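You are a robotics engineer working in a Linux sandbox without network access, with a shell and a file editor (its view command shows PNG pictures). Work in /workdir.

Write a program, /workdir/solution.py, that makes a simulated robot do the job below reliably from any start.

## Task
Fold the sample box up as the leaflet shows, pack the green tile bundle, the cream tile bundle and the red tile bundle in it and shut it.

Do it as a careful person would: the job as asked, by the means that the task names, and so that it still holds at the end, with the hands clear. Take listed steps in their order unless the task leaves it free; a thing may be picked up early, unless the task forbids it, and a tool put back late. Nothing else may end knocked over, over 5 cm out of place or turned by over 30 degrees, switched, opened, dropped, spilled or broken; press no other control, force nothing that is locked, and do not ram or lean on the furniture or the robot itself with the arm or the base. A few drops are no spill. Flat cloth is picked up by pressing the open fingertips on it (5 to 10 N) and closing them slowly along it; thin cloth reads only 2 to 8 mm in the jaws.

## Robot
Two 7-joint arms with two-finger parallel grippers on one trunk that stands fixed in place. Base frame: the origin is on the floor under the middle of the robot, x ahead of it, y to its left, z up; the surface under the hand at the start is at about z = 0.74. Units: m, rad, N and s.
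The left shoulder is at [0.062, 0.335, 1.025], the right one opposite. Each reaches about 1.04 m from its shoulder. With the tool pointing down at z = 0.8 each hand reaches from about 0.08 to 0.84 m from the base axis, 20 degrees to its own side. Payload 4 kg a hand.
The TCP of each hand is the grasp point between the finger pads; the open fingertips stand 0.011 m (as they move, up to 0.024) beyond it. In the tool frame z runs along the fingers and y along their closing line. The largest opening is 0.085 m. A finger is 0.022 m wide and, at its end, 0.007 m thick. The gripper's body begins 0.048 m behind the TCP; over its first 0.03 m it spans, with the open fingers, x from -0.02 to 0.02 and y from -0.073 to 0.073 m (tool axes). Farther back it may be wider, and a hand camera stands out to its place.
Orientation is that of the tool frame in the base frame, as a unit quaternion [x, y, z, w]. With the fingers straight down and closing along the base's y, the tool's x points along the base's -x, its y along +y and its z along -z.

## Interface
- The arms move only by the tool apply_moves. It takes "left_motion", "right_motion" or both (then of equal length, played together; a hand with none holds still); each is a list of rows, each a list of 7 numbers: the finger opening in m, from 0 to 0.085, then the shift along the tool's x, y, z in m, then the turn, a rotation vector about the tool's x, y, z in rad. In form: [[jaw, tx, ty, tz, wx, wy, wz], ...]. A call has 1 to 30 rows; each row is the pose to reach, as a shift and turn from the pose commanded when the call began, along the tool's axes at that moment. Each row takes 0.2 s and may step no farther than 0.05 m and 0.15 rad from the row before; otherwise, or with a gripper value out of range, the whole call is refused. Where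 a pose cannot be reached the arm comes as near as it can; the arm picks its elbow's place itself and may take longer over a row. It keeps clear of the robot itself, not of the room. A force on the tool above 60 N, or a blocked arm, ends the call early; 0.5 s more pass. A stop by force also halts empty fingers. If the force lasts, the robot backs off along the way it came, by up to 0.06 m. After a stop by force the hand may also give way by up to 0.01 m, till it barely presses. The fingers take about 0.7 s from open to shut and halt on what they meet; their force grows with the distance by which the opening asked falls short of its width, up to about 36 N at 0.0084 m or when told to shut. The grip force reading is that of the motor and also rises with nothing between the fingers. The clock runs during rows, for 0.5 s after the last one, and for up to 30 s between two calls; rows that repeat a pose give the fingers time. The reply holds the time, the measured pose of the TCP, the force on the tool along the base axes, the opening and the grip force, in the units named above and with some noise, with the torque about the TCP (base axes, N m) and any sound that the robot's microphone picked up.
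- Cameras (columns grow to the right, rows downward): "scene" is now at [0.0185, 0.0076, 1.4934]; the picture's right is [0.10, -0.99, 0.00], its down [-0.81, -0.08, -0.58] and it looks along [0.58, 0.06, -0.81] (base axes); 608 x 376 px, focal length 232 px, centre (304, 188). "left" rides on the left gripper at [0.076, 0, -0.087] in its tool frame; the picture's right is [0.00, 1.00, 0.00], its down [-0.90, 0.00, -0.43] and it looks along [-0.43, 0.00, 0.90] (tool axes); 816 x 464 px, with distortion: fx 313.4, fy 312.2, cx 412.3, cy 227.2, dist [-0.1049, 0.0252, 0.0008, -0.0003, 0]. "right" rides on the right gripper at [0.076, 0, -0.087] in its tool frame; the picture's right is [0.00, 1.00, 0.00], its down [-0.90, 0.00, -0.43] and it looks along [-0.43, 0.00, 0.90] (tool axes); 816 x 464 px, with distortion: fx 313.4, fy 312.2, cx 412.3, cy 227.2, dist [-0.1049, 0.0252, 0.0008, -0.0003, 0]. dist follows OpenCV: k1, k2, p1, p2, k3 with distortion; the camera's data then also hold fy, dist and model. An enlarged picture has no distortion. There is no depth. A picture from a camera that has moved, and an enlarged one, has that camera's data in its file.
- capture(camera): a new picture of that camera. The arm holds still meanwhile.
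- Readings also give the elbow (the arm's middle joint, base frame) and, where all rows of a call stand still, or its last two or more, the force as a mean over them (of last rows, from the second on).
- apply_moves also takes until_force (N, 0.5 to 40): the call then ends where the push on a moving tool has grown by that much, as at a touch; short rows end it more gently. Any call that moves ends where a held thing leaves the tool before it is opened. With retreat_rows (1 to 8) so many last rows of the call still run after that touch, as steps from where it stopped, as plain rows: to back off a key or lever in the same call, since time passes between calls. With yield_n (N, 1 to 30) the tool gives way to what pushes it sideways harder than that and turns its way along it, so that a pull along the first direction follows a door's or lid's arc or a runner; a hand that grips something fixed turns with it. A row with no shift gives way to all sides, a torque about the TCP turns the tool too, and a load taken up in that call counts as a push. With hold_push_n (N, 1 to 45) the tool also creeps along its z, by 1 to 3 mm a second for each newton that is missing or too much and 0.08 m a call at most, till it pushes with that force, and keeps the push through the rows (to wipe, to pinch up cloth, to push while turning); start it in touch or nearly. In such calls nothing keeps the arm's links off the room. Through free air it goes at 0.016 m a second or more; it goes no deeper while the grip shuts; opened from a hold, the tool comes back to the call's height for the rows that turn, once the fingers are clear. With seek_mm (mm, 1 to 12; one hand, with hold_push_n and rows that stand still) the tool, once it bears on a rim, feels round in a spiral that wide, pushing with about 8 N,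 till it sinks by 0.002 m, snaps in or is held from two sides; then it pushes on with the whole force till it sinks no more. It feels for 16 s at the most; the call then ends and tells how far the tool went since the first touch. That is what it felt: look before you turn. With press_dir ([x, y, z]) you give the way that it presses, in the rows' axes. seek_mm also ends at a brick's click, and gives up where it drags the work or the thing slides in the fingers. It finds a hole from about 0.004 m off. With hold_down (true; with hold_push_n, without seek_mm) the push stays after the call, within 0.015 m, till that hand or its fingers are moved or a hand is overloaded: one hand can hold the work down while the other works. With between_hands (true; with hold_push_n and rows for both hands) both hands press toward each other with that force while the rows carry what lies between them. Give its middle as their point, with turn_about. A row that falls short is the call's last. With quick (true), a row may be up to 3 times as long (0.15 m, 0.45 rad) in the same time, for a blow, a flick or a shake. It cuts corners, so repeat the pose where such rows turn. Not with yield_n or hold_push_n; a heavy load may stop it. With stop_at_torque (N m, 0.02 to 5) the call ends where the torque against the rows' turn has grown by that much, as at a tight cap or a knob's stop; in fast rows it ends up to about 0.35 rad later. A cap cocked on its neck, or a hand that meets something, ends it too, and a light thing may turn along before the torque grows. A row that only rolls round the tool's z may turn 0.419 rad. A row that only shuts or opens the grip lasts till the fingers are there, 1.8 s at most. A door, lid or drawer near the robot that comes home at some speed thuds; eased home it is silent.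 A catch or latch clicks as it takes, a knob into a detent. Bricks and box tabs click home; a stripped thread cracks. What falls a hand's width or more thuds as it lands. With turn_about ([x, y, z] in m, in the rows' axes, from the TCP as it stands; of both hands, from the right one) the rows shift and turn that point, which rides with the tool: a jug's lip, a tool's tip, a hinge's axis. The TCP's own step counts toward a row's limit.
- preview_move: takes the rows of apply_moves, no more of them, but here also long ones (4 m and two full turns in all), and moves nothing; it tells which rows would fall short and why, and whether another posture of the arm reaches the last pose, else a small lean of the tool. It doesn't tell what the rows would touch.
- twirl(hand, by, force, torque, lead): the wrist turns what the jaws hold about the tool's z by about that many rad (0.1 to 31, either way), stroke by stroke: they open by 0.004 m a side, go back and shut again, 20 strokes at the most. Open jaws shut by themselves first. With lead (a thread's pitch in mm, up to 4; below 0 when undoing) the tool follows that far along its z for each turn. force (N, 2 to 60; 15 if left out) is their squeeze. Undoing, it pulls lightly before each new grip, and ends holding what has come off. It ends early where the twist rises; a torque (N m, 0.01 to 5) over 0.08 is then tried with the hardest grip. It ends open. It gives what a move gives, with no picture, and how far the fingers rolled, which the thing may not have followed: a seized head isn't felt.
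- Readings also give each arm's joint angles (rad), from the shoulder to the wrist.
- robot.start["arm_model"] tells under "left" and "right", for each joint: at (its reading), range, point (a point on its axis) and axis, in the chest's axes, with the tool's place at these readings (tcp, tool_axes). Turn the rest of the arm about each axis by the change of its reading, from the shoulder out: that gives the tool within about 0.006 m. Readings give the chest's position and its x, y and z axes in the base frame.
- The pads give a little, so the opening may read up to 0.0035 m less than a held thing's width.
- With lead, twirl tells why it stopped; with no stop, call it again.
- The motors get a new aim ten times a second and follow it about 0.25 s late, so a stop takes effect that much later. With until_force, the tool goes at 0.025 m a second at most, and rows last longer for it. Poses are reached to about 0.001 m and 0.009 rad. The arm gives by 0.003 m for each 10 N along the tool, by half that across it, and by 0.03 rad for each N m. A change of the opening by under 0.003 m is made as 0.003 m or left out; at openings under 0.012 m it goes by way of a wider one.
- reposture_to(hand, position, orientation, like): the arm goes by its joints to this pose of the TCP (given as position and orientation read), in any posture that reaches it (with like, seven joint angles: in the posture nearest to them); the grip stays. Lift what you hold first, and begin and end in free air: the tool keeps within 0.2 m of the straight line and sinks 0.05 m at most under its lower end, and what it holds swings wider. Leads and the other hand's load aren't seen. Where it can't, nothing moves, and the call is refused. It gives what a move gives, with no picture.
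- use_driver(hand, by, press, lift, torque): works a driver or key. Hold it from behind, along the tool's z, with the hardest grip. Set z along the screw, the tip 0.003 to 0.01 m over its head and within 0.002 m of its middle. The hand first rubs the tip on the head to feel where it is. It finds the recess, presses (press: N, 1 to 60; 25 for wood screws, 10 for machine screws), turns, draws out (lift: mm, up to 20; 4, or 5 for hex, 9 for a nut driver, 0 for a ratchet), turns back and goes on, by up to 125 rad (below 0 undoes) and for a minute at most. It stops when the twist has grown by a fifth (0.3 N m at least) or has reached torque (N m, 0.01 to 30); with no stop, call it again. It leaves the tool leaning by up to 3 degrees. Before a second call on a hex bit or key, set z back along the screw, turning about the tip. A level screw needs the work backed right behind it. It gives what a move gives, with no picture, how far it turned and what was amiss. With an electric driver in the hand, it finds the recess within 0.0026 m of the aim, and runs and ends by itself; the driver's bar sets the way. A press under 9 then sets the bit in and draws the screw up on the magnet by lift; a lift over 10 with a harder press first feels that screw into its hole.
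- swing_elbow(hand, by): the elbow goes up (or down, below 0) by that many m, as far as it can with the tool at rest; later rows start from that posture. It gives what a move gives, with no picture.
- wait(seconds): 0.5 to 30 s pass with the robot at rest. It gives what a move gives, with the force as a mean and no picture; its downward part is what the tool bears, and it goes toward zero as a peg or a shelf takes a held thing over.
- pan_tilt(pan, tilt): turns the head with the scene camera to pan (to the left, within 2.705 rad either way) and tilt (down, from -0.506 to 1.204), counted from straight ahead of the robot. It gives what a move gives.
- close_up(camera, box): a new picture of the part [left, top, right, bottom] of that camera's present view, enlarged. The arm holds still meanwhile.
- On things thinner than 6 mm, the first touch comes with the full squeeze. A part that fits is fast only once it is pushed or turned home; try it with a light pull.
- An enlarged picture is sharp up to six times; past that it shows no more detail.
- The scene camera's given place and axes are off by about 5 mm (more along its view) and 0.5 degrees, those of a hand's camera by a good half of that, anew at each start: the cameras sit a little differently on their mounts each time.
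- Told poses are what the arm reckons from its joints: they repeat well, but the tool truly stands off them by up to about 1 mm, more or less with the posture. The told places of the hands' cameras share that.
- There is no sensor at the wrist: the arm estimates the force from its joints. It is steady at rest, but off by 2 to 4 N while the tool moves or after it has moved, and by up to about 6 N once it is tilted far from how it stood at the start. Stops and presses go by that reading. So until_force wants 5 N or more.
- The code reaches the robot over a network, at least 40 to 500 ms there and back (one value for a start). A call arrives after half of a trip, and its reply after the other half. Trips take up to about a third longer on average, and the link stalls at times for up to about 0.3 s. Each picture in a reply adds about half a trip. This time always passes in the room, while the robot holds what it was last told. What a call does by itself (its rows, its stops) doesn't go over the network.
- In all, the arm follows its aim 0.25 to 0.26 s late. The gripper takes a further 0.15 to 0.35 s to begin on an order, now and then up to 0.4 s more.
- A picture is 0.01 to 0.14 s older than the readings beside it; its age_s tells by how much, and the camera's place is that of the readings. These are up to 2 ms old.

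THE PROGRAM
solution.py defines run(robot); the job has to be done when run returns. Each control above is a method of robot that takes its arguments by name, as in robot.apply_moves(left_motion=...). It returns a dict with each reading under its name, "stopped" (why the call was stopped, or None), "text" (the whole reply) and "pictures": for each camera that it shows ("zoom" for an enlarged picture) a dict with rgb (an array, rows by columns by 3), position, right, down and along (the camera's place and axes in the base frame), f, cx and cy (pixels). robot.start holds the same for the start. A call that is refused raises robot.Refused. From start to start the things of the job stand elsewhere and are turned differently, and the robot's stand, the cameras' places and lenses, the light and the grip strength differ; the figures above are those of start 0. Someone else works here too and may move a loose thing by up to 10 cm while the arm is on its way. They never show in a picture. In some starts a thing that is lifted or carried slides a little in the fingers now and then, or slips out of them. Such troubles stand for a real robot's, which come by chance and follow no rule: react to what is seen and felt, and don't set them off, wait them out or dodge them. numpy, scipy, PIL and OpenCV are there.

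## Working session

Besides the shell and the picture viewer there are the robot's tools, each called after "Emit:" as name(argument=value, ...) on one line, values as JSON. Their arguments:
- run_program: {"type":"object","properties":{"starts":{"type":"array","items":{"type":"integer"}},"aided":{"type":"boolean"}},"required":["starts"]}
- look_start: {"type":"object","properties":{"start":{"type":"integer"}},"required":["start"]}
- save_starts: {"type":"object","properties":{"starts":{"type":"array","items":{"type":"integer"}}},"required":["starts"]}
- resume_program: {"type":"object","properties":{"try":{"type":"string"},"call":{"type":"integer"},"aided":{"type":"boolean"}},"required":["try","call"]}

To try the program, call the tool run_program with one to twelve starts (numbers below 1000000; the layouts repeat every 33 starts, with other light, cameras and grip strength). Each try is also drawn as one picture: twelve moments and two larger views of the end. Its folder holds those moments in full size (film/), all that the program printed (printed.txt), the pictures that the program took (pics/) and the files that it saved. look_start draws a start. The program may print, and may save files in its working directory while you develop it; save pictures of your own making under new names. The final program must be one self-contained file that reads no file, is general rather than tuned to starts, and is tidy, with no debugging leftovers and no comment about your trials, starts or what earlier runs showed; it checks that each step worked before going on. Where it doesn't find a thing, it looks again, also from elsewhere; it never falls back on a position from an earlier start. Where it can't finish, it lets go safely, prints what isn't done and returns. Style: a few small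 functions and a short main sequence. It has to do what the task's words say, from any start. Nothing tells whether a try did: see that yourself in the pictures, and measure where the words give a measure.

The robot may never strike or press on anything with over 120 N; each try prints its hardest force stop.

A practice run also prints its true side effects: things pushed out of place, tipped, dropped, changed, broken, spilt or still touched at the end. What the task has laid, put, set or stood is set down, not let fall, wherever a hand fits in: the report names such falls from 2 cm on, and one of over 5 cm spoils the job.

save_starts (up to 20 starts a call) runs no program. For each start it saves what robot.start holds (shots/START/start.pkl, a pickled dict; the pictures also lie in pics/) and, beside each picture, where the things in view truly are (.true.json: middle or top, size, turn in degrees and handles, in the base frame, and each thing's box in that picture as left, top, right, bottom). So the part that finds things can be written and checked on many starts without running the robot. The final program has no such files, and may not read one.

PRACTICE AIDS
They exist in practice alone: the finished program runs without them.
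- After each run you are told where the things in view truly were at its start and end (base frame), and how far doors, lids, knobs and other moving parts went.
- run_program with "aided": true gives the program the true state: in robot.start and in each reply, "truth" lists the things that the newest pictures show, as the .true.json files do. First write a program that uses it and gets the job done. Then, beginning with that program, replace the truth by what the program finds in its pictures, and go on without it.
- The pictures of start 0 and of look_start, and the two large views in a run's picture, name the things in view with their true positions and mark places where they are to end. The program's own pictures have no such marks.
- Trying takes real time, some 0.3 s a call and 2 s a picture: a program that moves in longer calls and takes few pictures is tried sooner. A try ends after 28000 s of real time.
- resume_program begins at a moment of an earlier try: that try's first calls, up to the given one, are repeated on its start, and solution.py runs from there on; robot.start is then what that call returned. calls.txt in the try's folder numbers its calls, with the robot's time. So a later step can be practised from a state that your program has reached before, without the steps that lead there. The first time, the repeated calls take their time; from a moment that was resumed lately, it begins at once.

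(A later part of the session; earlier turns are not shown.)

View /workdir/runs/073_start149/film.png

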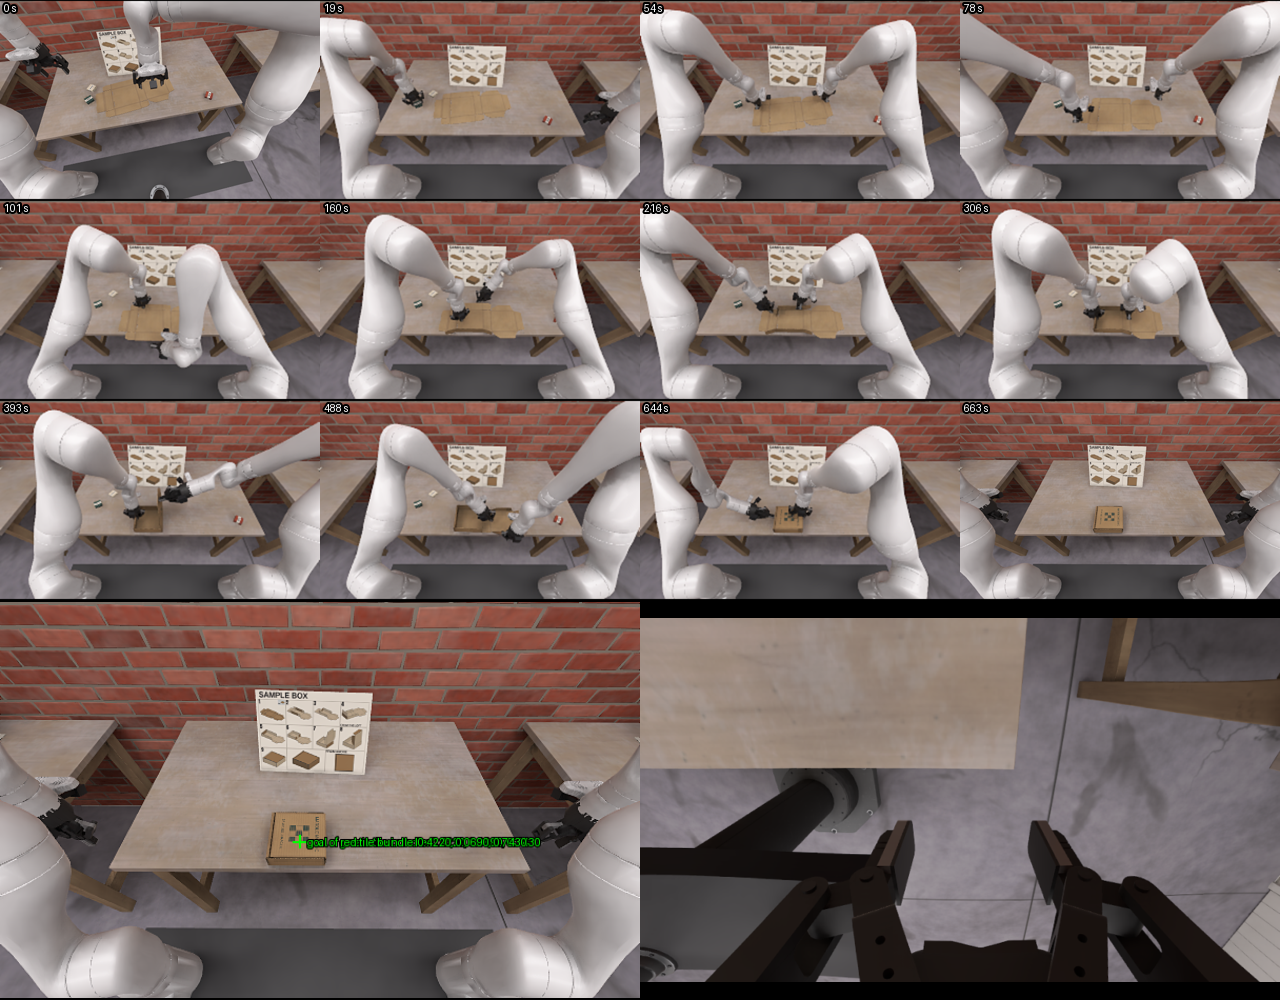

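View /workdir/runs/073_start160/film.png

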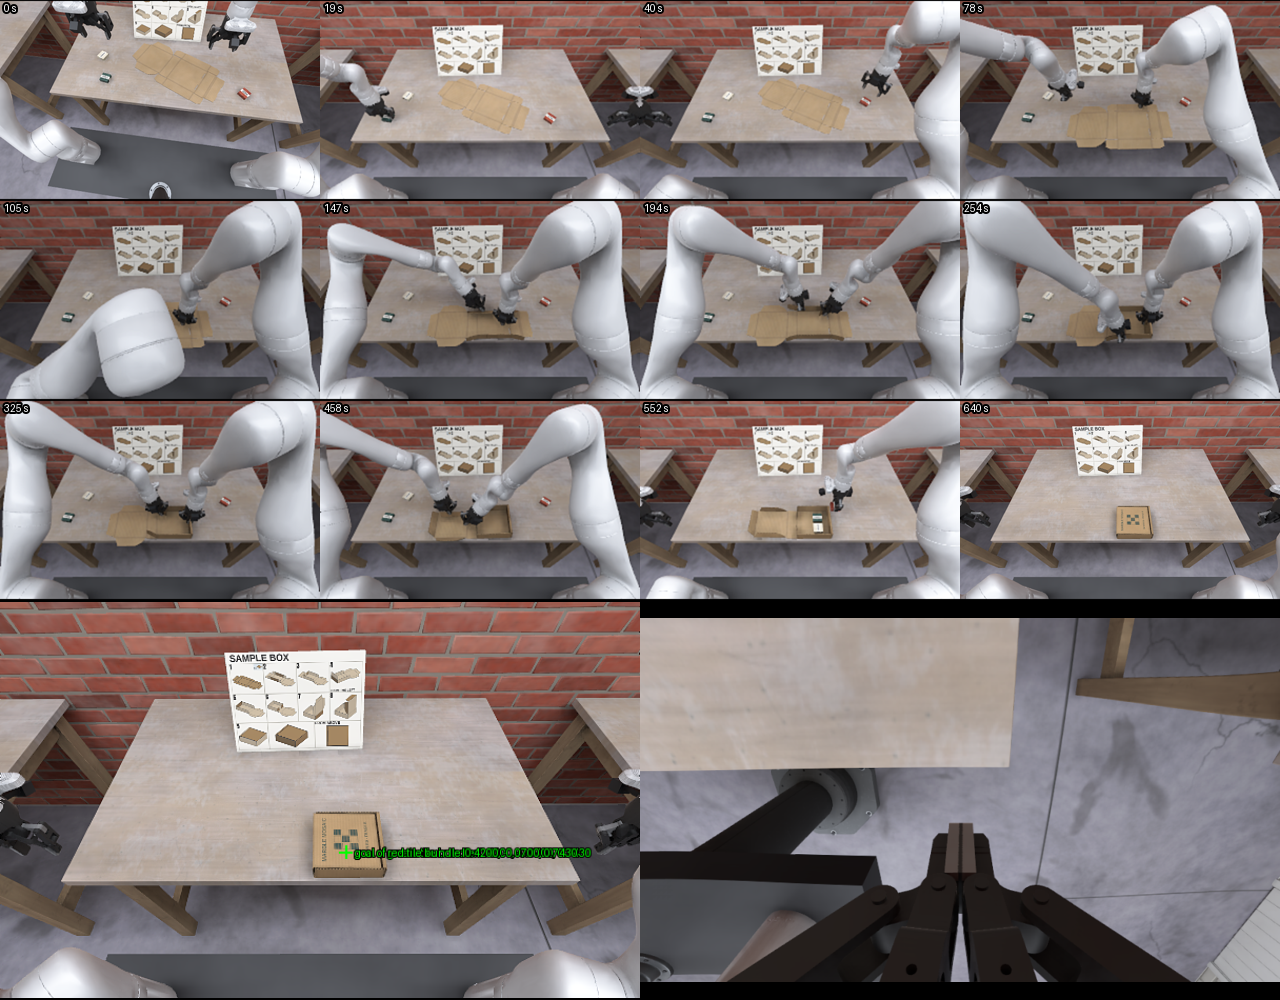

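```bash
cd /workdir && cmp solution.py runs/073_start149/solution.py && echo "identical to the tried file"; grep -n -i -E "open\(|pickle|imwrite|imread|truth|np\.load|np\.save|start [0-9]|trial|debug|TODO" solution.py; grep -n "print(" solution.py; sed -n 1,30p solution.py; tail -60 solution.py
```

```text
identical to the tried file
1190:            print(f"The {hand} hand could not be taken clear: {trouble}")
1207:        print("The box is folded, packed and shut.")
1210:        print(f"Stopped because {trouble}. Not done: {', '.join(left_to_do)}.")
"""Folds a flat sample box as its leaflet shows, packs three tile bundles in it and shuts it.

Lengths are in mm. Headings and turns are in radians, all other angles in degrees.
"""
import re

import cv2
import numpy as np
from scipy.spatial.transform import Rotation

UP = np.array([0.0, 0.0, 1.0])
TOOL_DOWN = np.diag([1.0, -1.0, -1.0])
SIDE = {"left": 1, "right": -1}
SHOULDER = {h: np.array([62.0, 335.0 * s, 1025.0]) for h, s in SIDE.items()}
ARM, HAND = 712.0, 310.0  # From the shoulder to the wrist with the elbow still a little bent, and on to the TCP.
ASIDE_JOINTS = [-0.78, 0.38, 0.0, 1.94, 0.0, 0.82, 0.77]
TABLE_Z = 740.0
OPEN = 85.0

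# The blank, measured from the middle of its floor to the middle of the card's thickness.
A, B = np.eye(3)[:2]
HALF = 1.4
SIDE_HINGE, EAR_HINGE, END_HINGE, WING_HINGE = 81.5, 83.2, 86.5, 77.0
WALL, LID, WING, FLAP = 51.3, 162.8, 45.0, 43.4
HALF_OUTLINE = [(78, -193), (80, -141), (122, -141), (131, -121), (132.8, -83), (132.8, 83), (131, 121), (122, 141),
                (78.5, 141), (89.5, 146.5), (109.5, 166.5), (122, 191.5), (122, 280), (77, 295), (73, 300.6), (61, 344)]
OUTLINE = np.array([(a, b, 2) for a, b in HALF_OUTLINE] + [(-a, b, 2) for a, b in HALF_OUTLINE[::-1]], float)
LID_REST = 33.0  # The slope to which the back wall springs back after it has been stood up.
TILE, TILE_HEIGHT = 48.0, 18.0

        arms.go(back, *[lid_push(box, lid) for lid in lids])
        if arms.measured(back).tip[2] - arms.aim[back].tip[2] > 4.5:
            arms.go(back, *[lid_push(box, lid) for lid in range(lids[-1], 56, -3)])
            return False
    arms.wait(10)
    return True


def shut_lid(arms, box):
    front, back = hands(box)
    arms.go(front, front_stop(box).back(20).raised(110), front_stop(box).back(20))
    arms.go(front, front_stop(box), step=8)
    raise_lid(arms, box)
    swing_lid_over(arms, box)
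    for _ in range(3):
        tuck_flap(arms, box)
        if press_lid_home(arms, box):
            break
    else:
        raise Trouble("the lid does not go down")
    arms.go(back, arms.aim[back].moved(box.axes @ (4 * B + 20 * UP)), step=4)
    arms.go(front, front_stop(box).back(60))
    step_aside(arms, *SIDE)
    if lid_slope(arms.look("scene"), box) > 10:
        raise Trouble("the lid has not stayed shut")


# ---------------------------------------------------------------- The job


def give_up(arms):
    """Sets down or lets go of whatever the hands hold and lifts them clear."""
    for hand in SIDE:
        try:
            if arms.aim[hand].jaw < TILE - 5 < arms.width(hand):
                set_down(arms, hand, arms.aim[hand].raised(7))
            else:
                let_go(arms, hand, max(30.0, arms.aim[hand].jaw), 280)
        except (Trouble, arms.robot.Refused) as trouble:
            print(f"The {hand} hand could not be taken clear: {trouble}")


def run(robot):
    arms = Arms(robot)
    left_to_do = ["folding the box", "packing the tile bundles", "shutting the lid"]
    try:
        table = Table(arms)
        box = fold_sides(arms, lay_out_blank(arms, table))
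        fold_front_ears(arms, box)
        fold_front(arms, box)
        fold_back(arms, box)
        fold_lid_edges(arms, box)
        left_to_do.pop(0)
        pack_tiles(arms, table, box)
        left_to_do.pop(0)
        shut_lid(arms, box)
        print("The box is folded, packed and shut.")
    except (Trouble, robot.Refused) as trouble:
        give_up(arms)
        print(f"Stopped because {trouble}. Not done: {', '.join(left_to_do)}.")
```

Emit:
run_program(starts=[133,134,135,137,138,140,141,142,143,144,145,146])

```text
start 133: the program ran to its end; ended at 694 s after 280 calls; force stops 0; side effects: none; picture: runs/074_start133/film.png
truly, at the start (base frame, m): sample box middle [0.614, -0.002, 0.741], turned 153.0 degrees; green tile bundle middle [0.511, 0.194, 0.749], turned -178.0 degrees; sample box inside top [0.613, -0.003, 0.743], turned 153.0 degrees; cream tile bundle middle [0.583, 0.326, 0.749], turned -127.0 degrees; red tile bundle middle [0.772, -0.51, 0.749], turned 148.0 degrees; sample box lid middle [0.513, -0.196, 0.741], turned to 0.0 degrees (shut 90.0, open 0.0); sample box right lid wing middle [0.426, -0.154, 0.741], turned to 0.0 degrees (shut 90.0, open 0.0); sample box back wall middle [0.562, -0.101, 0.741], turned to -0.0 degrees (shut 90.0, open 0.0); sample box left lid wing middle [0.597, -0.244, 0.741], turned to 0.0 degrees (shut 90.0, open 0.0); sample box lid flap middle [0.466, -0.287, 0.741], turned to 0.0 degrees (shut 90.0, open 0.0); sample box right back ear middle [0.468, -0.051, 0.741], turned to 0.0 degrees (shut 90.0, open 0.0); sample box left back ear middle [0.658, -0.15, 0.741], turned to 0.0 degrees (shut 90.0, open 0.0); sample box right front ear middle [0.571, 0.148, 0.741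], turned to -0.0 degrees (shut 90.0, open 0.0); sample box right side middle [0.519, 0.048, 0.741], turned to -0.0 degrees (shut 90.0, open 0.0); sample box left side middle [0.709, -0.051, 0.741], turned to -0.0 degrees (shut 90.0, open 0.0); sample box inner wall middle [0.692, 0.149, 0.741], turned to -0.0 degrees (shut 90.0, open 0.0)
truly, at the end (base frame, m): sample box middle [0.523, 0.071, 0.741], turned 180.0 degrees; green tile bundle middle [0.55, 0.092, 0.752], turned -180.0 degrees; sample box inside top [0.523, 0.07, 0.743], turned 180.0 degrees; cream tile bundle middle [0.489, 0.092, 0.752], turned -89.0 degrees
truly, parts that move: sample box lid turns from 90 (shut) to 0 (open) degrees: 0 at the start, -2.5 to 93.3 on the way, 93.3 at the end; sample box right lid wing turns from 90 (shut) to 0 (open) degrees: 0 at the start, 0 to 161.3 on the way, 94.9 at the end; sample box back wall turns from 90 (shut) to 0 (open) degrees: -0 at the start, -1.8 to 90.5 on the way, 87.6 at the end; sample box left lid wing turns from 90 (shut) to 0 (open) degrees: 0 at the start, -0.1 to 157.7 on the way, 93.8 at the end; sample box lid flap turns from 90 (shut) to 0 (open) degrees: 0 at the start, 0 to 102 on the way, 86.4 at the end; sample box right back ear turns from 90 (shut) to 0 (open) degrees: 0 at the start, -27.9 to 147.7 on the way, 89.4 at the end; sample box left back ear turns from 90 (shut) to 0 (open) degrees: 0 at the start, -25.9 to 142.4 on the way, 89.4 at the end; sample box right front ear turns from 90 (shut) to 0 (open) degrees: -0 at the start, -27.9 to 148.5 on the way, 89.6 at the end
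The box is folded, packed and shut.

start 134: the program ran to its end; ended at 670 s after 260 calls; force stops 0; side effects: none; picture: runs/074_start134/film.png
truly, at the start (base frame, m): sample box middle [0.612, 0.021, 0.741], turned 45.0 degrees; green tile bundle middle [0.724, 0.412, 0.749], turned -120.0 degrees; sample box inside top [0.61, 0.023, 0.743], turned 45.0 degrees; cream tile bundle middle [0.886, 0.205, 0.749], turned -5.0 degrees; red tile bundle middle [0.734, -0.358, 0.749], turned -16.0 degrees; sample box right lid wing middle [0.524, 0.248, 0.741], turned to 0.0 degrees (shut 90.0, open 0.0); sample box lid middle [0.457, 0.177, 0.741], turned to -0.0 degrees (shut 90.0, open 0.0); sample box lid flap middle [0.385, 0.25, 0.741], turned to -0.0 degrees (shut 90.0, open 0.0); sample box right back ear middle [0.609, 0.176, 0.741], turned to 0.0 degrees (shut 90.0, open 0.0); sample box back wall middle [0.533, 0.101, 0.741], turned to -0.0 degrees (shut 90.0, open 0.0); sample box left lid wing middle [0.386, 0.111, 0.741], turned to 0.0 degrees (shut 90.0, open 0.0); sample box left back ear middle [0.457, 0.026, 0.741], turned to 0.0 degrees (shut 90.0, open 0.0); sample box right side middle [0.688, 0.097, 0.741], turned to -0.0 degrees (shut 90.0, open 0.0); sample box left side middle [0.535, -0.054, 0.741], turned to 0.0 degrees (shut 90.0, open 0.0); sample box left front ear middle [0.615, -0.134, 0.741], turned to -0.0 degrees (shut 90.0, open 0.0); sample box front wall middle [0.691, -0.058, 0.741], turned to -0.0 degrees (shut 90.0, open 0.0)
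truly, at the end (base frame, m): sample box middle [0.528, -0.071, 0.741], turned 0.0 degrees; green tile bundle middle [0.557, -0.091, 0.752], turned -90.0 degrees; sample box inside top [0.528, -0.069, 0.743], turned 0.0 degrees; cream tile bundle middle [0.497, -0.091, 0.752], turned 0.0 degrees
truly, parts that move: sample box right lid wing turns from 90 (shut) to 0 (open) degrees: 0 at the start, -0.1 to 157.3 on the way, 93.5 at the end; sample box lid turns from 90 (shut) to 0 (open) degrees: -0 at the start, -1.9 to 94.4 on the way, 94.4 at the end; sample box lid flap turns from 90 (shut) to 0 (open) degrees: -0 at the start, -0 to 100.2 on the way, 85.4 at the end; sample box right back ear turns from 90 (shut) to 0 (open) degrees: 0 at the start, -27.3 to 143.7 on the way, 89.5 at the end; sample box back wall turns from 90 (shut) to 0 (open) degrees: -0 at the start, -1.7 to 90.5 on the way, 87.7 at the end; sample box left lid wing turns from 90 (shut) to 0 (open) degrees: 0 at the start, 0 to 158.3 on the way, 94.1 at the end; sample box left back ear turns from 90 (shut) to 0 (open) degrees: 0 at the start, -27.9 to 145.7 on the way, 89.5 at the end; sample box right side turns from 90 (shut) to 0 (open) degrees: -0 at the start, -0 to 146 on the way, 89.4 at the end
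The box is folded, packed and shut.

start 135: the program ran to its end; ended at 695 s after 261 calls; force stops 0; side effects: none; picture: runs/074_start135/film.png
truly, at the start (base frame, m): sample box middle [0.668, 0.13, 0.741], turned 157.0 degrees; green tile bundle middle [0.704, 0.44, 0.749], turned -3.0 degrees; sample box inside top [0.667, 0.129, 0.743], turned 157.0 degrees; cream tile bundle middle [0.838, 0.299, 0.749], turned 130.0 degrees; red tile bundle middle [0.552, -0.32, 0.749], turned -48.0 degrees; sample box right front ear middle [0.612, 0.275, 0.741], turned to -0.0 degrees (shut 90.0, open 0.0); sample box right side middle [0.569, 0.171, 0.741], turned to -0.0 degrees (shut 90.0, open 0.0); sample box front wall middle [0.711, 0.234, 0.741], turned to -0.0 degrees (shut 90.0, open 0.0); sample box wall top middle [0.722, 0.261, 0.741], turned to -0.0 degrees (shut 90.0, open 0.0); sample box inner wall middle [0.733, 0.287, 0.741], turned to -0.0 degrees (shut 90.0, open 0.0); sample box right lid wing middle [0.493, -0.038, 0.741], turned to 0.0 degrees (shut 90.0, open 0.0); sample box lid flap middle [0.544, -0.167, 0.741], turned to 0.0 degrees (shut 90.0, open 0.0); sample box right back ear middle [0.526, 0.068, 0.741], turned to 0.0 degrees (shut 90.0, open 0.0); sample box lid middle [0.584, -0.072, 0.741], turned to 0.0 degrees (shut 90.0, open 0.0); sample box left front ear middle [0.81, 0.193, 0.741], turned to -0.0 degrees (shut 90.0, open 0.0); sample box back wall middle [0.625, 0.027, 0.741], turned to -0.0 degrees (shut 90.0, open 0.0)
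truly, at the end (base frame, m): sample box middle [0.519, 0.071, 0.741], turned 180.0 degrees; green tile bundle middle [0.548, 0.093, 0.752], turned 1.0 degrees; sample box inside top [0.519, 0.069, 0.743], turned 180.0 degrees; cream tile bundle middle [0.488, 0.092, 0.752], turned 91.0 degrees
truly, parts that move: sample box right front ear turns from 90 (shut) to 0 (open) degrees: -0 at the start, -28 to 148.6 on the way, 89.6 at the end; sample box right side turns from 90 (shut) to 0 (open) degrees: -0 at the start, -0.6 to 146.8 on the way, 90.8 at the end; sample box front wall turns from 90 (shut) to 0 (open) degrees: -0 at the start, -0 to 90.6 on the way, 89.5 at the end; sample box wall top turns from 90 (shut) to 0 (open) degrees: -0 at the start, -0 to 98.3 on the way, 87.6 at the end; sample box inner wall turns from 90 (shut) to 0 (open) degrees: -0 at the start, -0 to 108.4 on the way, 91.6 at the end; sample box right lid wing turns from 90 (shut) to 0 (open) degrees: 0 at the start, 0 to 160.2 on the way, 94.7 at the end; sample box lid flap turns from 90 (shut) to 0 (open) degrees: 0 at the start, 0 to 101 on the way, 85.1 at the end; sample box right back ear turns from 90 (shut) to 0 (open) degrees: 0 at the start, -27.9 to 146.9 on the way, 89.5 at the end
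The box is folded, packed and shut.

start 137: the program ran to its end; ended at 681 s after 279 calls; force stops 0; side effects: none; picture: runs/074_start137/film.png
truly, at the start (base frame, m): sample box middle [0.659, -0.007, 0.741], turned 3.0 degrees; green tile bundle middle [0.6, 0.468, 0.749], turned -20.0 degrees; sample box inside top [0.659, -0.006, 0.743], turned 3.0 degrees; cream tile bundle middle [0.745, 0.443, 0.749], turned -166.0 degrees; red tile bundle middle [0.774, -0.304, 0.749], turned -90.0 degrees; sample box left front ear middle [0.557, -0.124, 0.741], turned to -0.0 degrees (shut 90.0, open 0.0); sample box left lid wing middle [0.553, 0.211, 0.741], turned to 0.0 degrees (shut 90.0, open 0.0); sample box left side middle [0.552, -0.012, 0.741], turned to -0.0 degrees (shut 90.0, open 0.0); sample box front wall middle [0.664, -0.12, 0.741], turned to -0.0 degrees (shut 90.0, open 0.0); sample box wall top middle [0.666, -0.148, 0.741], turned to -0.0 degrees (shut 90.0, open 0.0); sample box inner wall middle [0.667, -0.177, 0.741], turned to -0.0 degrees (shut 90.0, open 0.0); sample box lid flap middle [0.645, 0.314, 0.741], turned to 0.0 degrees (shut 90.0, open 0.0); sample box left back ear middle [0.548, 0.1, 0.741], turned to 0.0 degrees (shut 90.0, open 0.0); sample box lid middle [0.65, 0.212, 0.741], turned to 0.0 degrees (shut 90.0, open 0.0); sample box right front ear middle [0.771, -0.115, 0.741], turned to -0.0 degrees (shut 90.0, open 0.0); sample box back wall middle [0.654, 0.105, 0.741], turned to -0.0 degrees (shut 90.0, open 0.0)
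truly, at the end (base frame, m): sample box middle [0.517, -0.071, 0.741], turned 0.0 degrees; green tile bundle middle [0.55, -0.095, 0.752], turned -1.0 degrees; sample box inside top [0.517, -0.069, 0.743], turned 0.0 degrees; cream tile bundle middle [0.491, -0.093, 0.752], turned 180.0 degrees
truly, parts that move: sample box left front ear turns from 90 (shut) to 0 (open) degrees: -0 at the start, -28.1 to 147 on the way, 89.6 at the end; sample box left lid wing turns from 90 (shut) to 0 (open) degrees: 0 at the start, -0.1 to 159 on the way, 94.4 at the end; sample box left side turns from 90 (shut) to 0 (open) degrees: -0 at the start, -0.9 to 146.8 on the way, 89.6 at the end; sample box front wall turns from 90 (shut) to 0 (open) degrees: -0 at the start, -0 to 90.6 on the way, 89.4 at the end; sample box wall top turns from 90 (shut) to 0 (open) degrees: -0 at the start, -0 to 98.2 on the way, 87.6 at the end; sample box inner wall turns from 90 (shut) to 0 (open) degrees: -0 at the start, -0 to 108.1 on the way, 91.6 at the end; sample box lid flap turns from 90 (shut) to 0 (open) degrees: 0 at the start, 0 to 100.4 on the way, 85.1 at the end; sample box left back ear turns from 90 (shut) to 0 (open) degrees: 0 at the start, -28 to 146.1 on the way, 89.5 at the end
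The box is folded, packed and shut.

start 138: the program ran to its end; ended at 670 s after 270 calls; force stops 0; side effects: none; picture: runs/074_start138/film.png
truly, at the start (base frame, m): sample box middle [0.6, 0.118, 0.741], turned -167.0 degrees; green tile bundle middle [0.602, 0.345, 0.749], turned -165.0 degrees; sample box inside top [0.601, 0.116, 0.743], turned -167.0 degrees; cream tile bundle middle [0.812, 0.347, 0.749], turned 64.0 degrees; red tile bundle middle [0.645, -0.297, 0.749], turned 133.0 degrees; sample box right front ear middle [0.471, 0.204, 0.741], turned to -0.0 degrees (shut 90.0, open 0.0); sample box inner wall middle [0.563, 0.283, 0.741], turned to -0.0 degrees (shut 90.0, open 0.0); sample box wall top middle [0.57, 0.256, 0.741], turned to -0.0 degrees (shut 90.0, open 0.0); sample box right back ear middle [0.52, -0.015, 0.741], turned to 0.0 degrees (shut 90.0, open 0.0); sample box front wall middle [0.576, 0.227, 0.741], turned to -0.0 degrees (shut 90.0, open 0.0); sample box right side middle [0.496, 0.095, 0.741], turned to -0.0 degrees (shut 90.0, open 0.0); sample box right lid wing middle [0.554, -0.121, 0.741], turned to 0.0 degrees (shut 90.0, open 0.0); sample box left front ear middle [0.68, 0.251, 0.741], turned to -0.0 degrees (shut 90.0, open 0.0); sample box back wall middle [0.625, 0.008, 0.741], turned to -0.0 degrees (shut 90.0, open 0.0); sample box lid middle [0.648, -0.096, 0.741], turned to 0.0 degrees (shut 90.0, open 0.0)
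truly, at the end (base frame, m): sample box middle [0.526, 0.071, 0.741], turned -180.0 degrees; green tile bundle middle [0.554, 0.094, 0.752], turned -179.0 degrees; sample box inside top [0.526, 0.069, 0.743], turned -180.0 degrees; cream tile bundle middle [0.493, 0.093, 0.752], turned 90.0 degrees
truly, parts that move: sample box right front ear turns from 90 (shut) to 0 (open) degrees: -0 at the start, -28 to 146.7 on the way, 89.6 at the end; sample box inner wall turns from 90 (shut) to 0 (open) degrees: -0 at the start, -0 to 109 on the way, 92.1 at the end; sample box wall top turns from 90 (shut) to 0 (open) degrees: -0 at the start, -0 to 98.2 on the way, 87.1 at the end; sample box right back ear turns from 90 (shut) to 0 (open) degrees: 0 at the start, -27.9 to 145.7 on the way, 89.5 at the end; sample box front wall turns from 90 (shut) to 0 (open) degrees: -0 at the start, -0 to 90.6 on the way, 89.4 at the end; sample box right side turns from 90 (shut) to 0 (open) degrees: -0 at the start, -0.3 to 146.8 on the way, 89.7 at the end; sample box right lid wing turns from 90 (shut) to 0 (open) degrees: 0 at the start, -0.2 to 159.5 on the way, 94.6 at the end; sample box left front ear turns from 90 (shut) to 0 (open) degrees: -0 at the start, -27 to 144.5 on the way, 89.6 at the end
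The box is folded, packed and shut.

start 140: the program ran to its end; ended at 760 s after 271 calls; force stops 0; side effects: none; picture: runs/074_start140/film.png
truly, at the start (base frame, m): sample box middle [0.601, 0.153, 0.741], turned 172.0 degrees; green tile bundle middle [0.595, 0.399, 0.749], turned 60.0 degrees; sample box inside top [0.601, 0.151, 0.743], turned 172.0 degrees; cream tile bundle middle [0.787, 0.341, 0.749], turned 2.0 degrees; red tile bundle middle [0.587, -0.241, 0.749], turned -177.0 degrees; sample box lid flap middle [0.558, -0.166, 0.741], turned to 0.0 degrees (shut 90.0, open 0.0); sample box lid middle [0.572, -0.065, 0.741], turned to 0.0 degrees (shut 90.0, open 0.0); sample box right lid wing middle [0.476, -0.055, 0.741], turned to 0.0 degrees (shut 90.0, open 0.0); sample box left lid wing middle [0.667, -0.081, 0.741], turned to 0.0 degrees (shut 90.0, open 0.0); sample box back wall middle [0.586, 0.041, 0.741], turned to -0.0 degrees (shut 90.0, open 0.0); sample box right back ear middle [0.48, 0.056, 0.741], turned to 0.0 degrees (shut 90.0, open 0.0); sample box right front ear middle [0.51, 0.278, 0.741], turned to -0.0 degrees (shut 90.0, open 0.0); sample box left back ear middle [0.692, 0.028, 0.741], turned to 0.0 degrees (shut 90.0, open 0.0); sample box right side middle [0.495, 0.167, 0.741], turned to -0.0 degrees (shut 90.0, open 0.0); sample box front wall middle [0.616, 0.264, 0.741], turned to -0.0 degrees (shut 90.0, open 0.0); sample box wall top middle [0.62, 0.293, 0.741], turned to -0.0 degrees (shut 90.0, open 0.0)
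truly, at the end (base frame, m): sample box middle [0.525, 0.071, 0.741], turned -180.0 degrees; green tile bundle middle [0.554, 0.093, 0.752], turned 91.0 degrees; sample box inside top [0.525, 0.069, 0.743], turned -180.0 degrees; cream tile bundle middle [0.493, 0.091, 0.752], turned 1.0 degrees
truly, parts that move: sample box lid flap turns from 90 (shut) to 0 (open) degrees: 0 at the start, 0 to 101.5 on the way, 85.1 at the end; sample box lid turns from 90 (shut) to 0 (open) degrees: 0 at the start, -2.4 to 94.6 on the way, 94.6 at the end; sample box right lid wing turns from 90 (shut) to 0 (open) degrees: 0 at the start, -0.1 to 160.9 on the way, 94.6 at the end; sample box left lid wing turns from 90 (shut) to 0 (open) degrees: 0 at the start, 0 to 157.8 on the way, 94.3 at the end; sample box back wall turns from 90 (shut) to 0 (open) degrees: -0 at the start, -1.7 to 90.5 on the way, 87.7 at the end; sample box right back ear turns from 90 (shut) to 0 (open) degrees: 0 at the start, -28.1 to 148.4 on the way, 89.5 at the end; sample box right front ear turns from 90 (shut) to 0 (open) degrees: -0 at the start, -28.2 to 146.4 on the way, 89.6 at the end; sample box left back ear turns from 90 (shut) to 0 (open) degrees: 0 at the start, -26.2 to 144.8 on the way, 89.5 at the end
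The box is folded, packed and shut.

start 141: the program ran to its end; ended at 640 s after 248 calls; force stops 0; side effects: none; picture: runs/074_start141/film.png
truly, at the start (base frame, m): sample box middle [0.615, 0.164, 0.741], turned 150.0 degrees; green tile bundle middle [0.575, 0.472, 0.749], turned -165.0 degrees; sample box inside top [0.614, 0.163, 0.743], turned 150.0 degrees; cream tile bundle middle [0.818, 0.434, 0.749], turned 18.0 degrees; red tile bundle middle [0.68, -0.299, 0.749], turned -90.0 degrees; sample box lid middle [0.506, -0.026, 0.741], turned to 0.0 degrees (shut 90.0, open 0.0); sample box right lid wing middle [0.42, 0.019, 0.741], turned to 0.0 degrees (shut 90.0, open 0.0); sample box lid flap middle [0.455, -0.115, 0.741], turned to 0.0 degrees (shut 90.0, open 0.0); sample box back wall middle [0.559, 0.067, 0.741], turned to -0.0 degrees (shut 90.0, open 0.0); sample box left lid wing middle [0.589, -0.077, 0.741], turned to 0.0 degrees (shut 90.0, open 0.0); sample box right back ear middle [0.467, 0.12, 0.741], turned to 0.0 degrees (shut 90.0, open 0.0); sample box right front ear middle [0.578, 0.315, 0.741], turned to -0.0 degrees (shut 90.0, open 0.0); sample box left back ear middle [0.652, 0.014, 0.741], turned to 0.0 degrees (shut 90.0, open 0.0); sample box right side middle [0.522, 0.217, 0.741], turned to -0.0 degrees (shut 90.0, open 0.0); sample box wall top middle [0.685, 0.287, 0.741], turned to -0.0 degrees (shut 90.0, open 0.0); sample box front wall middle [0.671, 0.262, 0.741], turned to -0.0 degrees (shut 90.0, open 0.0)
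truly, at the end (base frame, m): sample box middle [0.522, 0.07, 0.741], turned 180.0 degrees; green tile bundle middle [0.551, 0.092, 0.752], turned -179.0 degrees; sample box inside top [0.522, 0.068, 0.743], turned 180.0 degrees; cream tile bundle middle [0.49, 0.092, 0.752], turned 1.0 degrees
truly, parts that move: sample box lid turns from 90 (shut) to 0 (open) degrees: 0 at the start, -2 to 92.3 on the way, 92.3 at the end; sample box right lid wing turns from 90 (shut) to 0 (open) degrees: 0 at the start, 0 to 161.1 on the way, 94.8 at the end; sample box lid flap turns from 90 (shut) to 0 (open) degrees: 0 at the start, -0.4 to 99.5 on the way, 87.7 at the end; sample box back wall turns from 90 (shut) to 0 (open) degrees: -0 at the start, -1.7 to 90.5 on the way, 88.9 at the end; sample box left lid wing turns from 90 (shut) to 0 (open) degrees: 0 at the start, 0 to 157.9 on the way, 93.9 at the end; sample box right back ear turns from 90 (shut) to 0 (open) degrees: 0 at the start, -28 to 145.6 on the way, 89.5 at the end; sample box right front ear turns from 90 (shut) to 0 (open) degrees: -0 at the start, -28.1 to 146.8 on the way, 89.6 at the end; sample box left back ear turns from 90 (shut) to 0 (open) degrees: 0 at the start, -27.9 to 144.7 on the way, 89.5 at the end
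The box is folded, packed and shut.

start 142: the program ran to its end; ended at 680 s after 286 calls; force stops 0; side effects: none; picture: runs/074_start142/film.png
truly, at the start (base frame, m): sample box middle [0.615, 0.172, 0.741], turned 161.0 degrees; green tile bundle middle [0.621, 0.427, 0.749], turned -96.0 degrees; sample box inside top [0.615, 0.17, 0.743], turned 161.0 degrees; cream tile bundle middle [0.865, 0.385, 0.749], turned -114.0 degrees; red tile bundle middle [0.624, -0.317, 0.749], turned 103.0 degrees; sample box lid flap middle [0.513, -0.133, 0.741], turned to 0.0 degrees (shut 90.0, open 0.0); sample box lid middle [0.546, -0.036, 0.741], turned to 0.0 degrees (shut 90.0, open 0.0); sample box left lid wing middle [0.636, -0.07, 0.741], turned to 0.0 degrees (shut 90.0, open 0.0); sample box right lid wing middle [0.453, -0.008, 0.741], turned to 0.0 degrees (shut 90.0, open 0.0); sample box back wall middle [0.58, 0.065, 0.741], turned to -0.0 degrees (shut 90.0, open 0.0); sample box right front ear middle [0.55, 0.313, 0.741], turned to -0.0 degrees (shut 90.0, open 0.0); sample box left back ear middle [0.681, 0.032, 0.741], turned to 0.0 degrees (shut 90.0, open 0.0); sample box right back ear middle [0.478, 0.1, 0.741], turned to 0.0 degrees (shut 90.0, open 0.0); sample box right side middle [0.514, 0.206, 0.741], turned to -0.0 degrees (shut 90.0, open 0.0); sample box inner wall middle [0.67, 0.333, 0.741], turned to -0.0 degrees (shut 90.0, open 0.0); sample box wall top middle [0.661, 0.306, 0.741], turned to -0.0 degrees (shut 90.0, open 0.0)
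truly, at the end (base frame, m): sample box middle [0.518, 0.07, 0.741], turned 180.0 degrees; green tile bundle middle [0.548, 0.093, 0.752], turned -89.0 degrees; sample box inside top [0.518, 0.068, 0.743], turned 180.0 degrees; cream tile bundle middle [0.486, 0.092, 0.752], turned -90.0 degrees
truly, parts that move: sample box lid flap turns from 90 (shut) to 0 (open) degrees: 0 at the start, 0 to 102.5 on the way, 85.4 at the end; sample box lid turns from 90 (shut) to 0 (open) degrees: 0 at the start, -2 to 94.4 on the way, 94.4 at the end; sample box left lid wing turns from 90 (shut) to 0 (open) degrees: 0 at the start, 0 to 159.5 on the way, 94.7 at the end; sample box right lid wing turns from 90 (shut) to 0 (open) degrees: 0 at the start, -0.2 to 162.3 on the way, 94.6 at the end; sample box back wall turns from 90 (shut) to 0 (open) degrees: -0 at the start, -1.7 to 90.5 on the way, 87.7 at the end; sample box right front ear turns from 90 (shut) to 0 (open) degrees: -0 at the start, -33.6 to 144.4 on the way, 89.6 at the end; sample box left back ear turns from 90 (shut) to 0 (open) degrees: 0 at the start, -27.9 to 145.2 on the way, 89.5 at the end; sample box right back ear turns from 90 (shut) to 0 (open) degrees: 0 at the start, -33.6 to 146.7 on the way, 89.5 at the end
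The box is folded, packed and shut.

start 143: the program ran to its end; ended at 690 s after 276 calls; force stops 0; side effects: none; picture: runs/074_start143/film.png
truly, at the start (base frame, m): sample box middle [0.601, 0.094, 0.741], turned 148.0 degrees; green tile bundle middle [0.533, 0.421, 0.749], turned 76.0 degrees; sample box inside top [0.6, 0.093, 0.743], turned 148.0 degrees; cream tile bundle middle [0.628, 0.457, 0.749], turned 1.0 degrees; red tile bundle middle [0.512, -0.313, 0.749], turned -17.0 degrees; sample box lid middle [0.483, -0.091, 0.741], turned to -0.0 degrees (shut 90.0, open 0.0); sample box left lid wing middle [0.563, -0.145, 0.741], turned to 0.0 degrees (shut 90.0, open 0.0); sample box back wall middle [0.541, 0.0, 0.741], turned to -0.0 degrees (shut 90.0, open 0.0); sample box left back ear middle [0.631, -0.057, 0.741], turned to 0.0 degrees (shut 90.0, open 0.0); sample box right lid wing middle [0.4, -0.041, 0.741], turned to 0.0 degrees (shut 90.0, open 0.0); sample box lid flap middle [0.428, -0.177, 0.741], turned to 0.0 degrees (shut 90.0, open 0.0); sample box right back ear middle [0.451, 0.058, 0.741], turned to 0.0 degrees (shut 90.0, open 0.0); sample box left side middle [0.692, 0.037, 0.741], turned to -0.0 degrees (shut 90.0, open 0.0); sample box right front ear middle [0.571, 0.247, 0.741], turned to -0.0 degrees (shut 90.0, open 0.0); sample box right side middle [0.511, 0.152, 0.741], turned to 0.0 degrees (shut 90.0, open 0.0); sample box inner wall middle [0.692, 0.238, 0.741], turned to -0.0 degrees (shut 90.0, open 0.0)
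truly, at the end (base frame, m): sample box middle [0.522, 0.07, 0.741], turned 180.0 degrees; green tile bundle middle [0.553, 0.093, 0.752], turned 90.0 degrees; sample box inside top [0.522, 0.069, 0.743], turned 180.0 degrees; cream tile bundle middle [0.491, 0.093, 0.752], turned 1.0 degrees
truly, parts that move: sample box lid turns from 90 (shut) to 0 (open) degrees: -0 at the start, -1.6 to 94.5 on the way, 94.5 at the end; sample box left lid wing turns from 90 (shut) to 0 (open) degrees: 0 at the start, 0 to 157.6 on the way, 93.8 at the end; sample box back wall turns from 90 (shut) to 0 (open) degrees: -0 at the start, -1.7 to 90.5 on the way, 87.8 at the end; sample box left back ear turns from 90 (shut) to 0 (open) degrees: 0 at the start, -27.9 to 144.3 on the way, 89.5 at the end; sample box right lid wing turns from 90 (shut) to 0 (open) degrees: 0 at the start, -0.2 to 161.9 on the way, 94.6 at the end; sample box lid flap turns from 90 (shut) to 0 (open) degrees: 0 at the start, 0 to 103.9 on the way, 85.3 at the end; sample box right back ear turns from 90 (shut) to 0 (open) degrees: 0 at the start, -28.8 to 146.4 on the way, 89.5 at the end; sample box left side turns from 90 (shut) to 0 (open) degrees: -0 at the start, -0 to 146.6 on the way, 89.4 at the end
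The box is folded, packed and shut.

start 144: the program ran to its end; ended at 677 s after 283 calls; force stops 0; side effects: none; picture: runs/074_start144/film.png
truly, at the start (base frame, m): sample box middle [0.619, 0.043, 0.741], turned 166.0 degrees; green tile bundle middle [0.478, 0.22, 0.749], turned 88.0 degrees; sample box inside top [0.619, 0.041, 0.743], turned 166.0 degrees; cream tile bundle middle [0.836, 0.133, 0.749], turned 24.0 degrees; red tile bundle middle [0.546, -0.407, 0.749], turned -147.0 degrees; sample box right front ear middle [0.542, 0.177, 0.741], turned to -0.0 degrees (shut 90.0, open 0.0); sample box right side middle [0.515, 0.068, 0.741], turned to -0.0 degrees (shut 90.0, open 0.0); sample box front wall middle [0.645, 0.152, 0.741], turned to -0.0 degrees (shut 90.0, open 0.0); sample box wall top middle [0.652, 0.18, 0.741], turned to -0.0 degrees (shut 90.0, open 0.0); sample box inner wall middle [0.659, 0.208, 0.741], turned to -0.0 degrees (shut 90.0, open 0.0); sample box right lid wing middle [0.472, -0.151, 0.741], turned to 0.0 degrees (shut 90.0, open 0.0); sample box lid flap middle [0.543, -0.27, 0.741], turned to 0.0 degrees (shut 90.0, open 0.0); sample box lid middle [0.567, -0.17, 0.741], turned to 0.0 degrees (shut 90.0, open 0.0); sample box right back ear middle [0.489, -0.041, 0.741], turned to 0.0 degrees (shut 90.0, open 0.0); sample box left front ear middle [0.75, 0.127, 0.741], turned to -0.0 degrees (shut 90.0, open 0.0); sample box back wall middle [0.593, -0.066, 0.741], turned to -0.0 degrees (shut 90.0, open 0.0)
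truly, at the end (base frame, m): sample box middle [0.525, 0.071, 0.741], turned -180.0 degrees; green tile bundle middle [0.556, 0.093, 0.752], turned 90.0 degrees; sample box inside top [0.525, 0.069, 0.743], turned -180.0 degrees; cream tile bundle middle [0.496, 0.094, 0.752], turned 0.0 degrees
truly, parts that move: sample box right front ear turns from 90 (shut) to 0 (open) degrees: -0 at the start, -32 to 145.7 on the way, 89.6 at the end; sample box right side turns from 90 (shut) to 0 (open) degrees: -0 at the start, -0 to 147.7 on the way, 89.7 at the end; sample box front wall turns from 90 (shut) to 0 (open) degrees: -0 at the start, -0 to 90.5 on the way, 89.4 at the end; sample box wall top turns from 90 (shut) to 0 (open) degrees: -0 at the start, -0 to 98.1 on the way, 88.7 at the end; sample box inner wall turns from 90 (shut) to 0 (open) degrees: -0 at the start, -0 to 107.9 on the way, 90.5 at the end; sample box right lid wing turns from 90 (shut) to 0 (open) degrees: 0 at the start, -0.3 to 163.1 on the way, 94.8 at the end; sample box lid flap turns from 90 (shut) to 0 (open) degrees: 0 at the start, 0 to 100.1 on the way, 85.3 at the end; sample box lid turns from 90 (shut) to 0 (open) degrees: 0 at the start, -2.2 to 94.4 on the way, 94.4 at the end
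The box is folded, packed and shut.

start 145: the program ran to its end; ended at 732 s after 273 calls; force stops 0; side effects: none; picture: runs/074_start145/film.png
truly, at the start (base frame, m): sample box middle [0.645, 0.161, 0.741], turned 144.0 degrees; green tile bundle middle [0.623, 0.442, 0.749], turned 153.0 degrees; sample box inside top [0.644, 0.16, 0.743], turned 144.0 degrees; cream tile bundle middle [0.771, 0.403, 0.749], turned 24.0 degrees; red tile bundle middle [0.54, -0.28, 0.749], turned 57.0 degrees; sample box left lid wing middle [0.591, -0.075, 0.741], turned to 0.0 degrees (shut 90.0, open 0.0); sample box lid flap middle [0.454, -0.098, 0.741], turned to 0.0 degrees (shut 90.0, open 0.0); sample box lid middle [0.515, -0.015, 0.741], turned to 0.0 degrees (shut 90.0, open 0.0); sample box right front ear middle [0.625, 0.315, 0.741], turned to -0.0 degrees (shut 90.0, open 0.0); sample box left back ear middle [0.665, 0.008, 0.741], turned to 0.0 degrees (shut 90.0, open 0.0); sample box right lid wing middle [0.435, 0.04, 0.741], turned to 0.0 degrees (shut 90.0, open 0.0); sample box back wall middle [0.578, 0.071, 0.741], turned to -0.0 degrees (shut 90.0, open 0.0); sample box right side middle [0.559, 0.225, 0.741], turned to -0.0 degrees (shut 90.0, open 0.0); sample box right back ear middle [0.492, 0.135, 0.741], turned to 0.0 degrees (shut 90.0, open 0.0); sample box front wall middle [0.711, 0.252, 0.741], turned to -0.0 degrees (shut 90.0, open 0.0); sample box wall top middle [0.729, 0.275, 0.741], turned to -0.0 degrees (shut 90.0, open 0.0)
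truly, at the end (base frame, m): sample box middle [0.522, 0.072, 0.741], turned -180.0 degrees; green tile bundle middle [0.555, 0.093, 0.752], turned 90.0 degrees; sample box inside top [0.522, 0.07, 0.743], turned -180.0 degrees; cream tile bundle middle [0.495, 0.092, 0.752], turned 0.0 degrees
truly, parts that move: sample box left lid wing turns from 90 (shut) to 0 (open) degrees: 0 at the start, 0 to 156.6 on the way, 93.3 at the end; sample box lid flap turns from 90 (shut) to 0 (open) degrees: 0 at the start, 0 to 103.5 on the way, 86.3 at the end; sample box lid turns from 90 (shut) to 0 (open) degrees: 0 at the start, -2 to 93.5 on the way, 93.5 at the end; sample box right front ear turns from 90 (shut) to 0 (open) degrees: -0 at the start, -27.9 to 145.4 on the way, 89.6 at the end; sample box left back ear turns from 90 (shut) to 0 (open) degrees: 0 at the start, -27.5 to 145 on the way, 89.4 at the end; sample box right lid wing turns from 90 (shut) to 0 (open) degrees: 0 at the start, -0.1 to 160.7 on the way, 94.8 at the end; sample box back wall turns from 90 (shut) to 0 (open) degrees: -0 at the start, -1.8 to 90.5 on the way, 87.6 at the end; sample box right side turns from 90 (shut) to 0 (open) degrees: -0 at the start, -0.5 to 146.5 on the way, 89.5 at the end
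The box is folded, packed and shut.

start 146: the program ran to its end; ended at 731 s after 288 calls; force stops 1, the hardest at 60 N; side effects: none; picture: runs/074_start146/film.png
truly, at the start (base frame, m): sample box middle [0.573, -0.029, 0.741], turned -28.0 degrees; green tile bundle middle [0.454, 0.295, 0.749], turned 160.0 degrees; sample box inside top [0.574, -0.028, 0.743], turned -28.0 degrees; cream tile bundle middle [0.651, 0.347, 0.749], turned -151.0 degrees; red tile bundle middle [0.467, -0.336, 0.749], turned 108.0 degrees; sample box front wall middle [0.52, -0.128, 0.741], turned to -0.0 degrees (shut 90.0, open 0.0); sample box wall top middle [0.507, -0.154, 0.741], turned to -0.0 degrees (shut 90.0, open 0.0); sample box inner wall middle [0.494, -0.179, 0.741], turned to -0.0 degrees (shut 90.0, open 0.0); sample box right front ear middle [0.615, -0.179, 0.741], turned to -0.0 degrees (shut 90.0, open 0.0); sample box left front ear middle [0.426, -0.079, 0.741], turned to -0.0 degrees (shut 90.0, open 0.0); sample box right side middle [0.668, -0.079, 0.741], turned to -0.0 degrees (shut 90.0, open 0.0); sample box left side middle [0.478, 0.021, 0.741], turned to -0.0 degrees (shut 90.0, open 0.0); sample box left lid wing middle [0.591, 0.213, 0.741], turned to 0.0 degrees (shut 90.0, open 0.0); sample box left back ear middle [0.531, 0.12, 0.741], turned to 0.0 degrees (shut 90.0, open 0.0); sample box back wall middle [0.625, 0.07, 0.741], turned to -0.0 degrees (shut 90.0, open 0.0); sample box right back ear middle [0.72, 0.02, 0.741], turned to 0.0 degrees (shut 90.0, open 0.0)
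truly, at the end (base frame, m): sample box middle [0.474, -0.071, 0.741], turned 0.0 degrees; green tile bundle middle [0.501, -0.092, 0.752], turned 180.0 degrees; sample box inside top [0.474, -0.069, 0.743], turned 0.0 degrees; cream tile bundle middle [0.442, -0.111, 0.752], turned -180.0 degrees
truly, parts that move: sample box front wall turns from 90 (shut) to 0 (open) degrees: -0 at the start, -0 to 90.5 on the way, 89.5 at the end; sample box wall top turns from 90 (shut) to 0 (open) degrees: -0 at the start, -0 to 98.3 on the way, 92.2 at the end; sample box inner wall turns from 90 (shut) to 0 (open) degrees: -0 at the start, -0 to 108.2 on the way, 87 at the end; sample box right front ear turns from 90 (shut) to 0 (open) degrees: -0 at the start, -27.9 to 149.4 on the way, 89.6 at the end; sample box left front ear turns from 90 (shut) to 0 (open) degrees: -0 at the start, -34.2 to 149 on the way, 89.6 at the end; sample box right side turns from 90 (shut) to 0 (open) degrees: -0 at the start, -0 to 146.6 on the way, 89.6 at the end; sample box left side turns from 90 (shut) to 0 (open) degrees: -0 at the start, -0.2 to 148.2 on the way, 89.6 at the end; sample box left lid wing turns from 90 (shut) to 0 (open) degrees: 0 at the start, -0.3 to 160.8 on the way, 94.6 at the end
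The box is folded, packed and shut.
```

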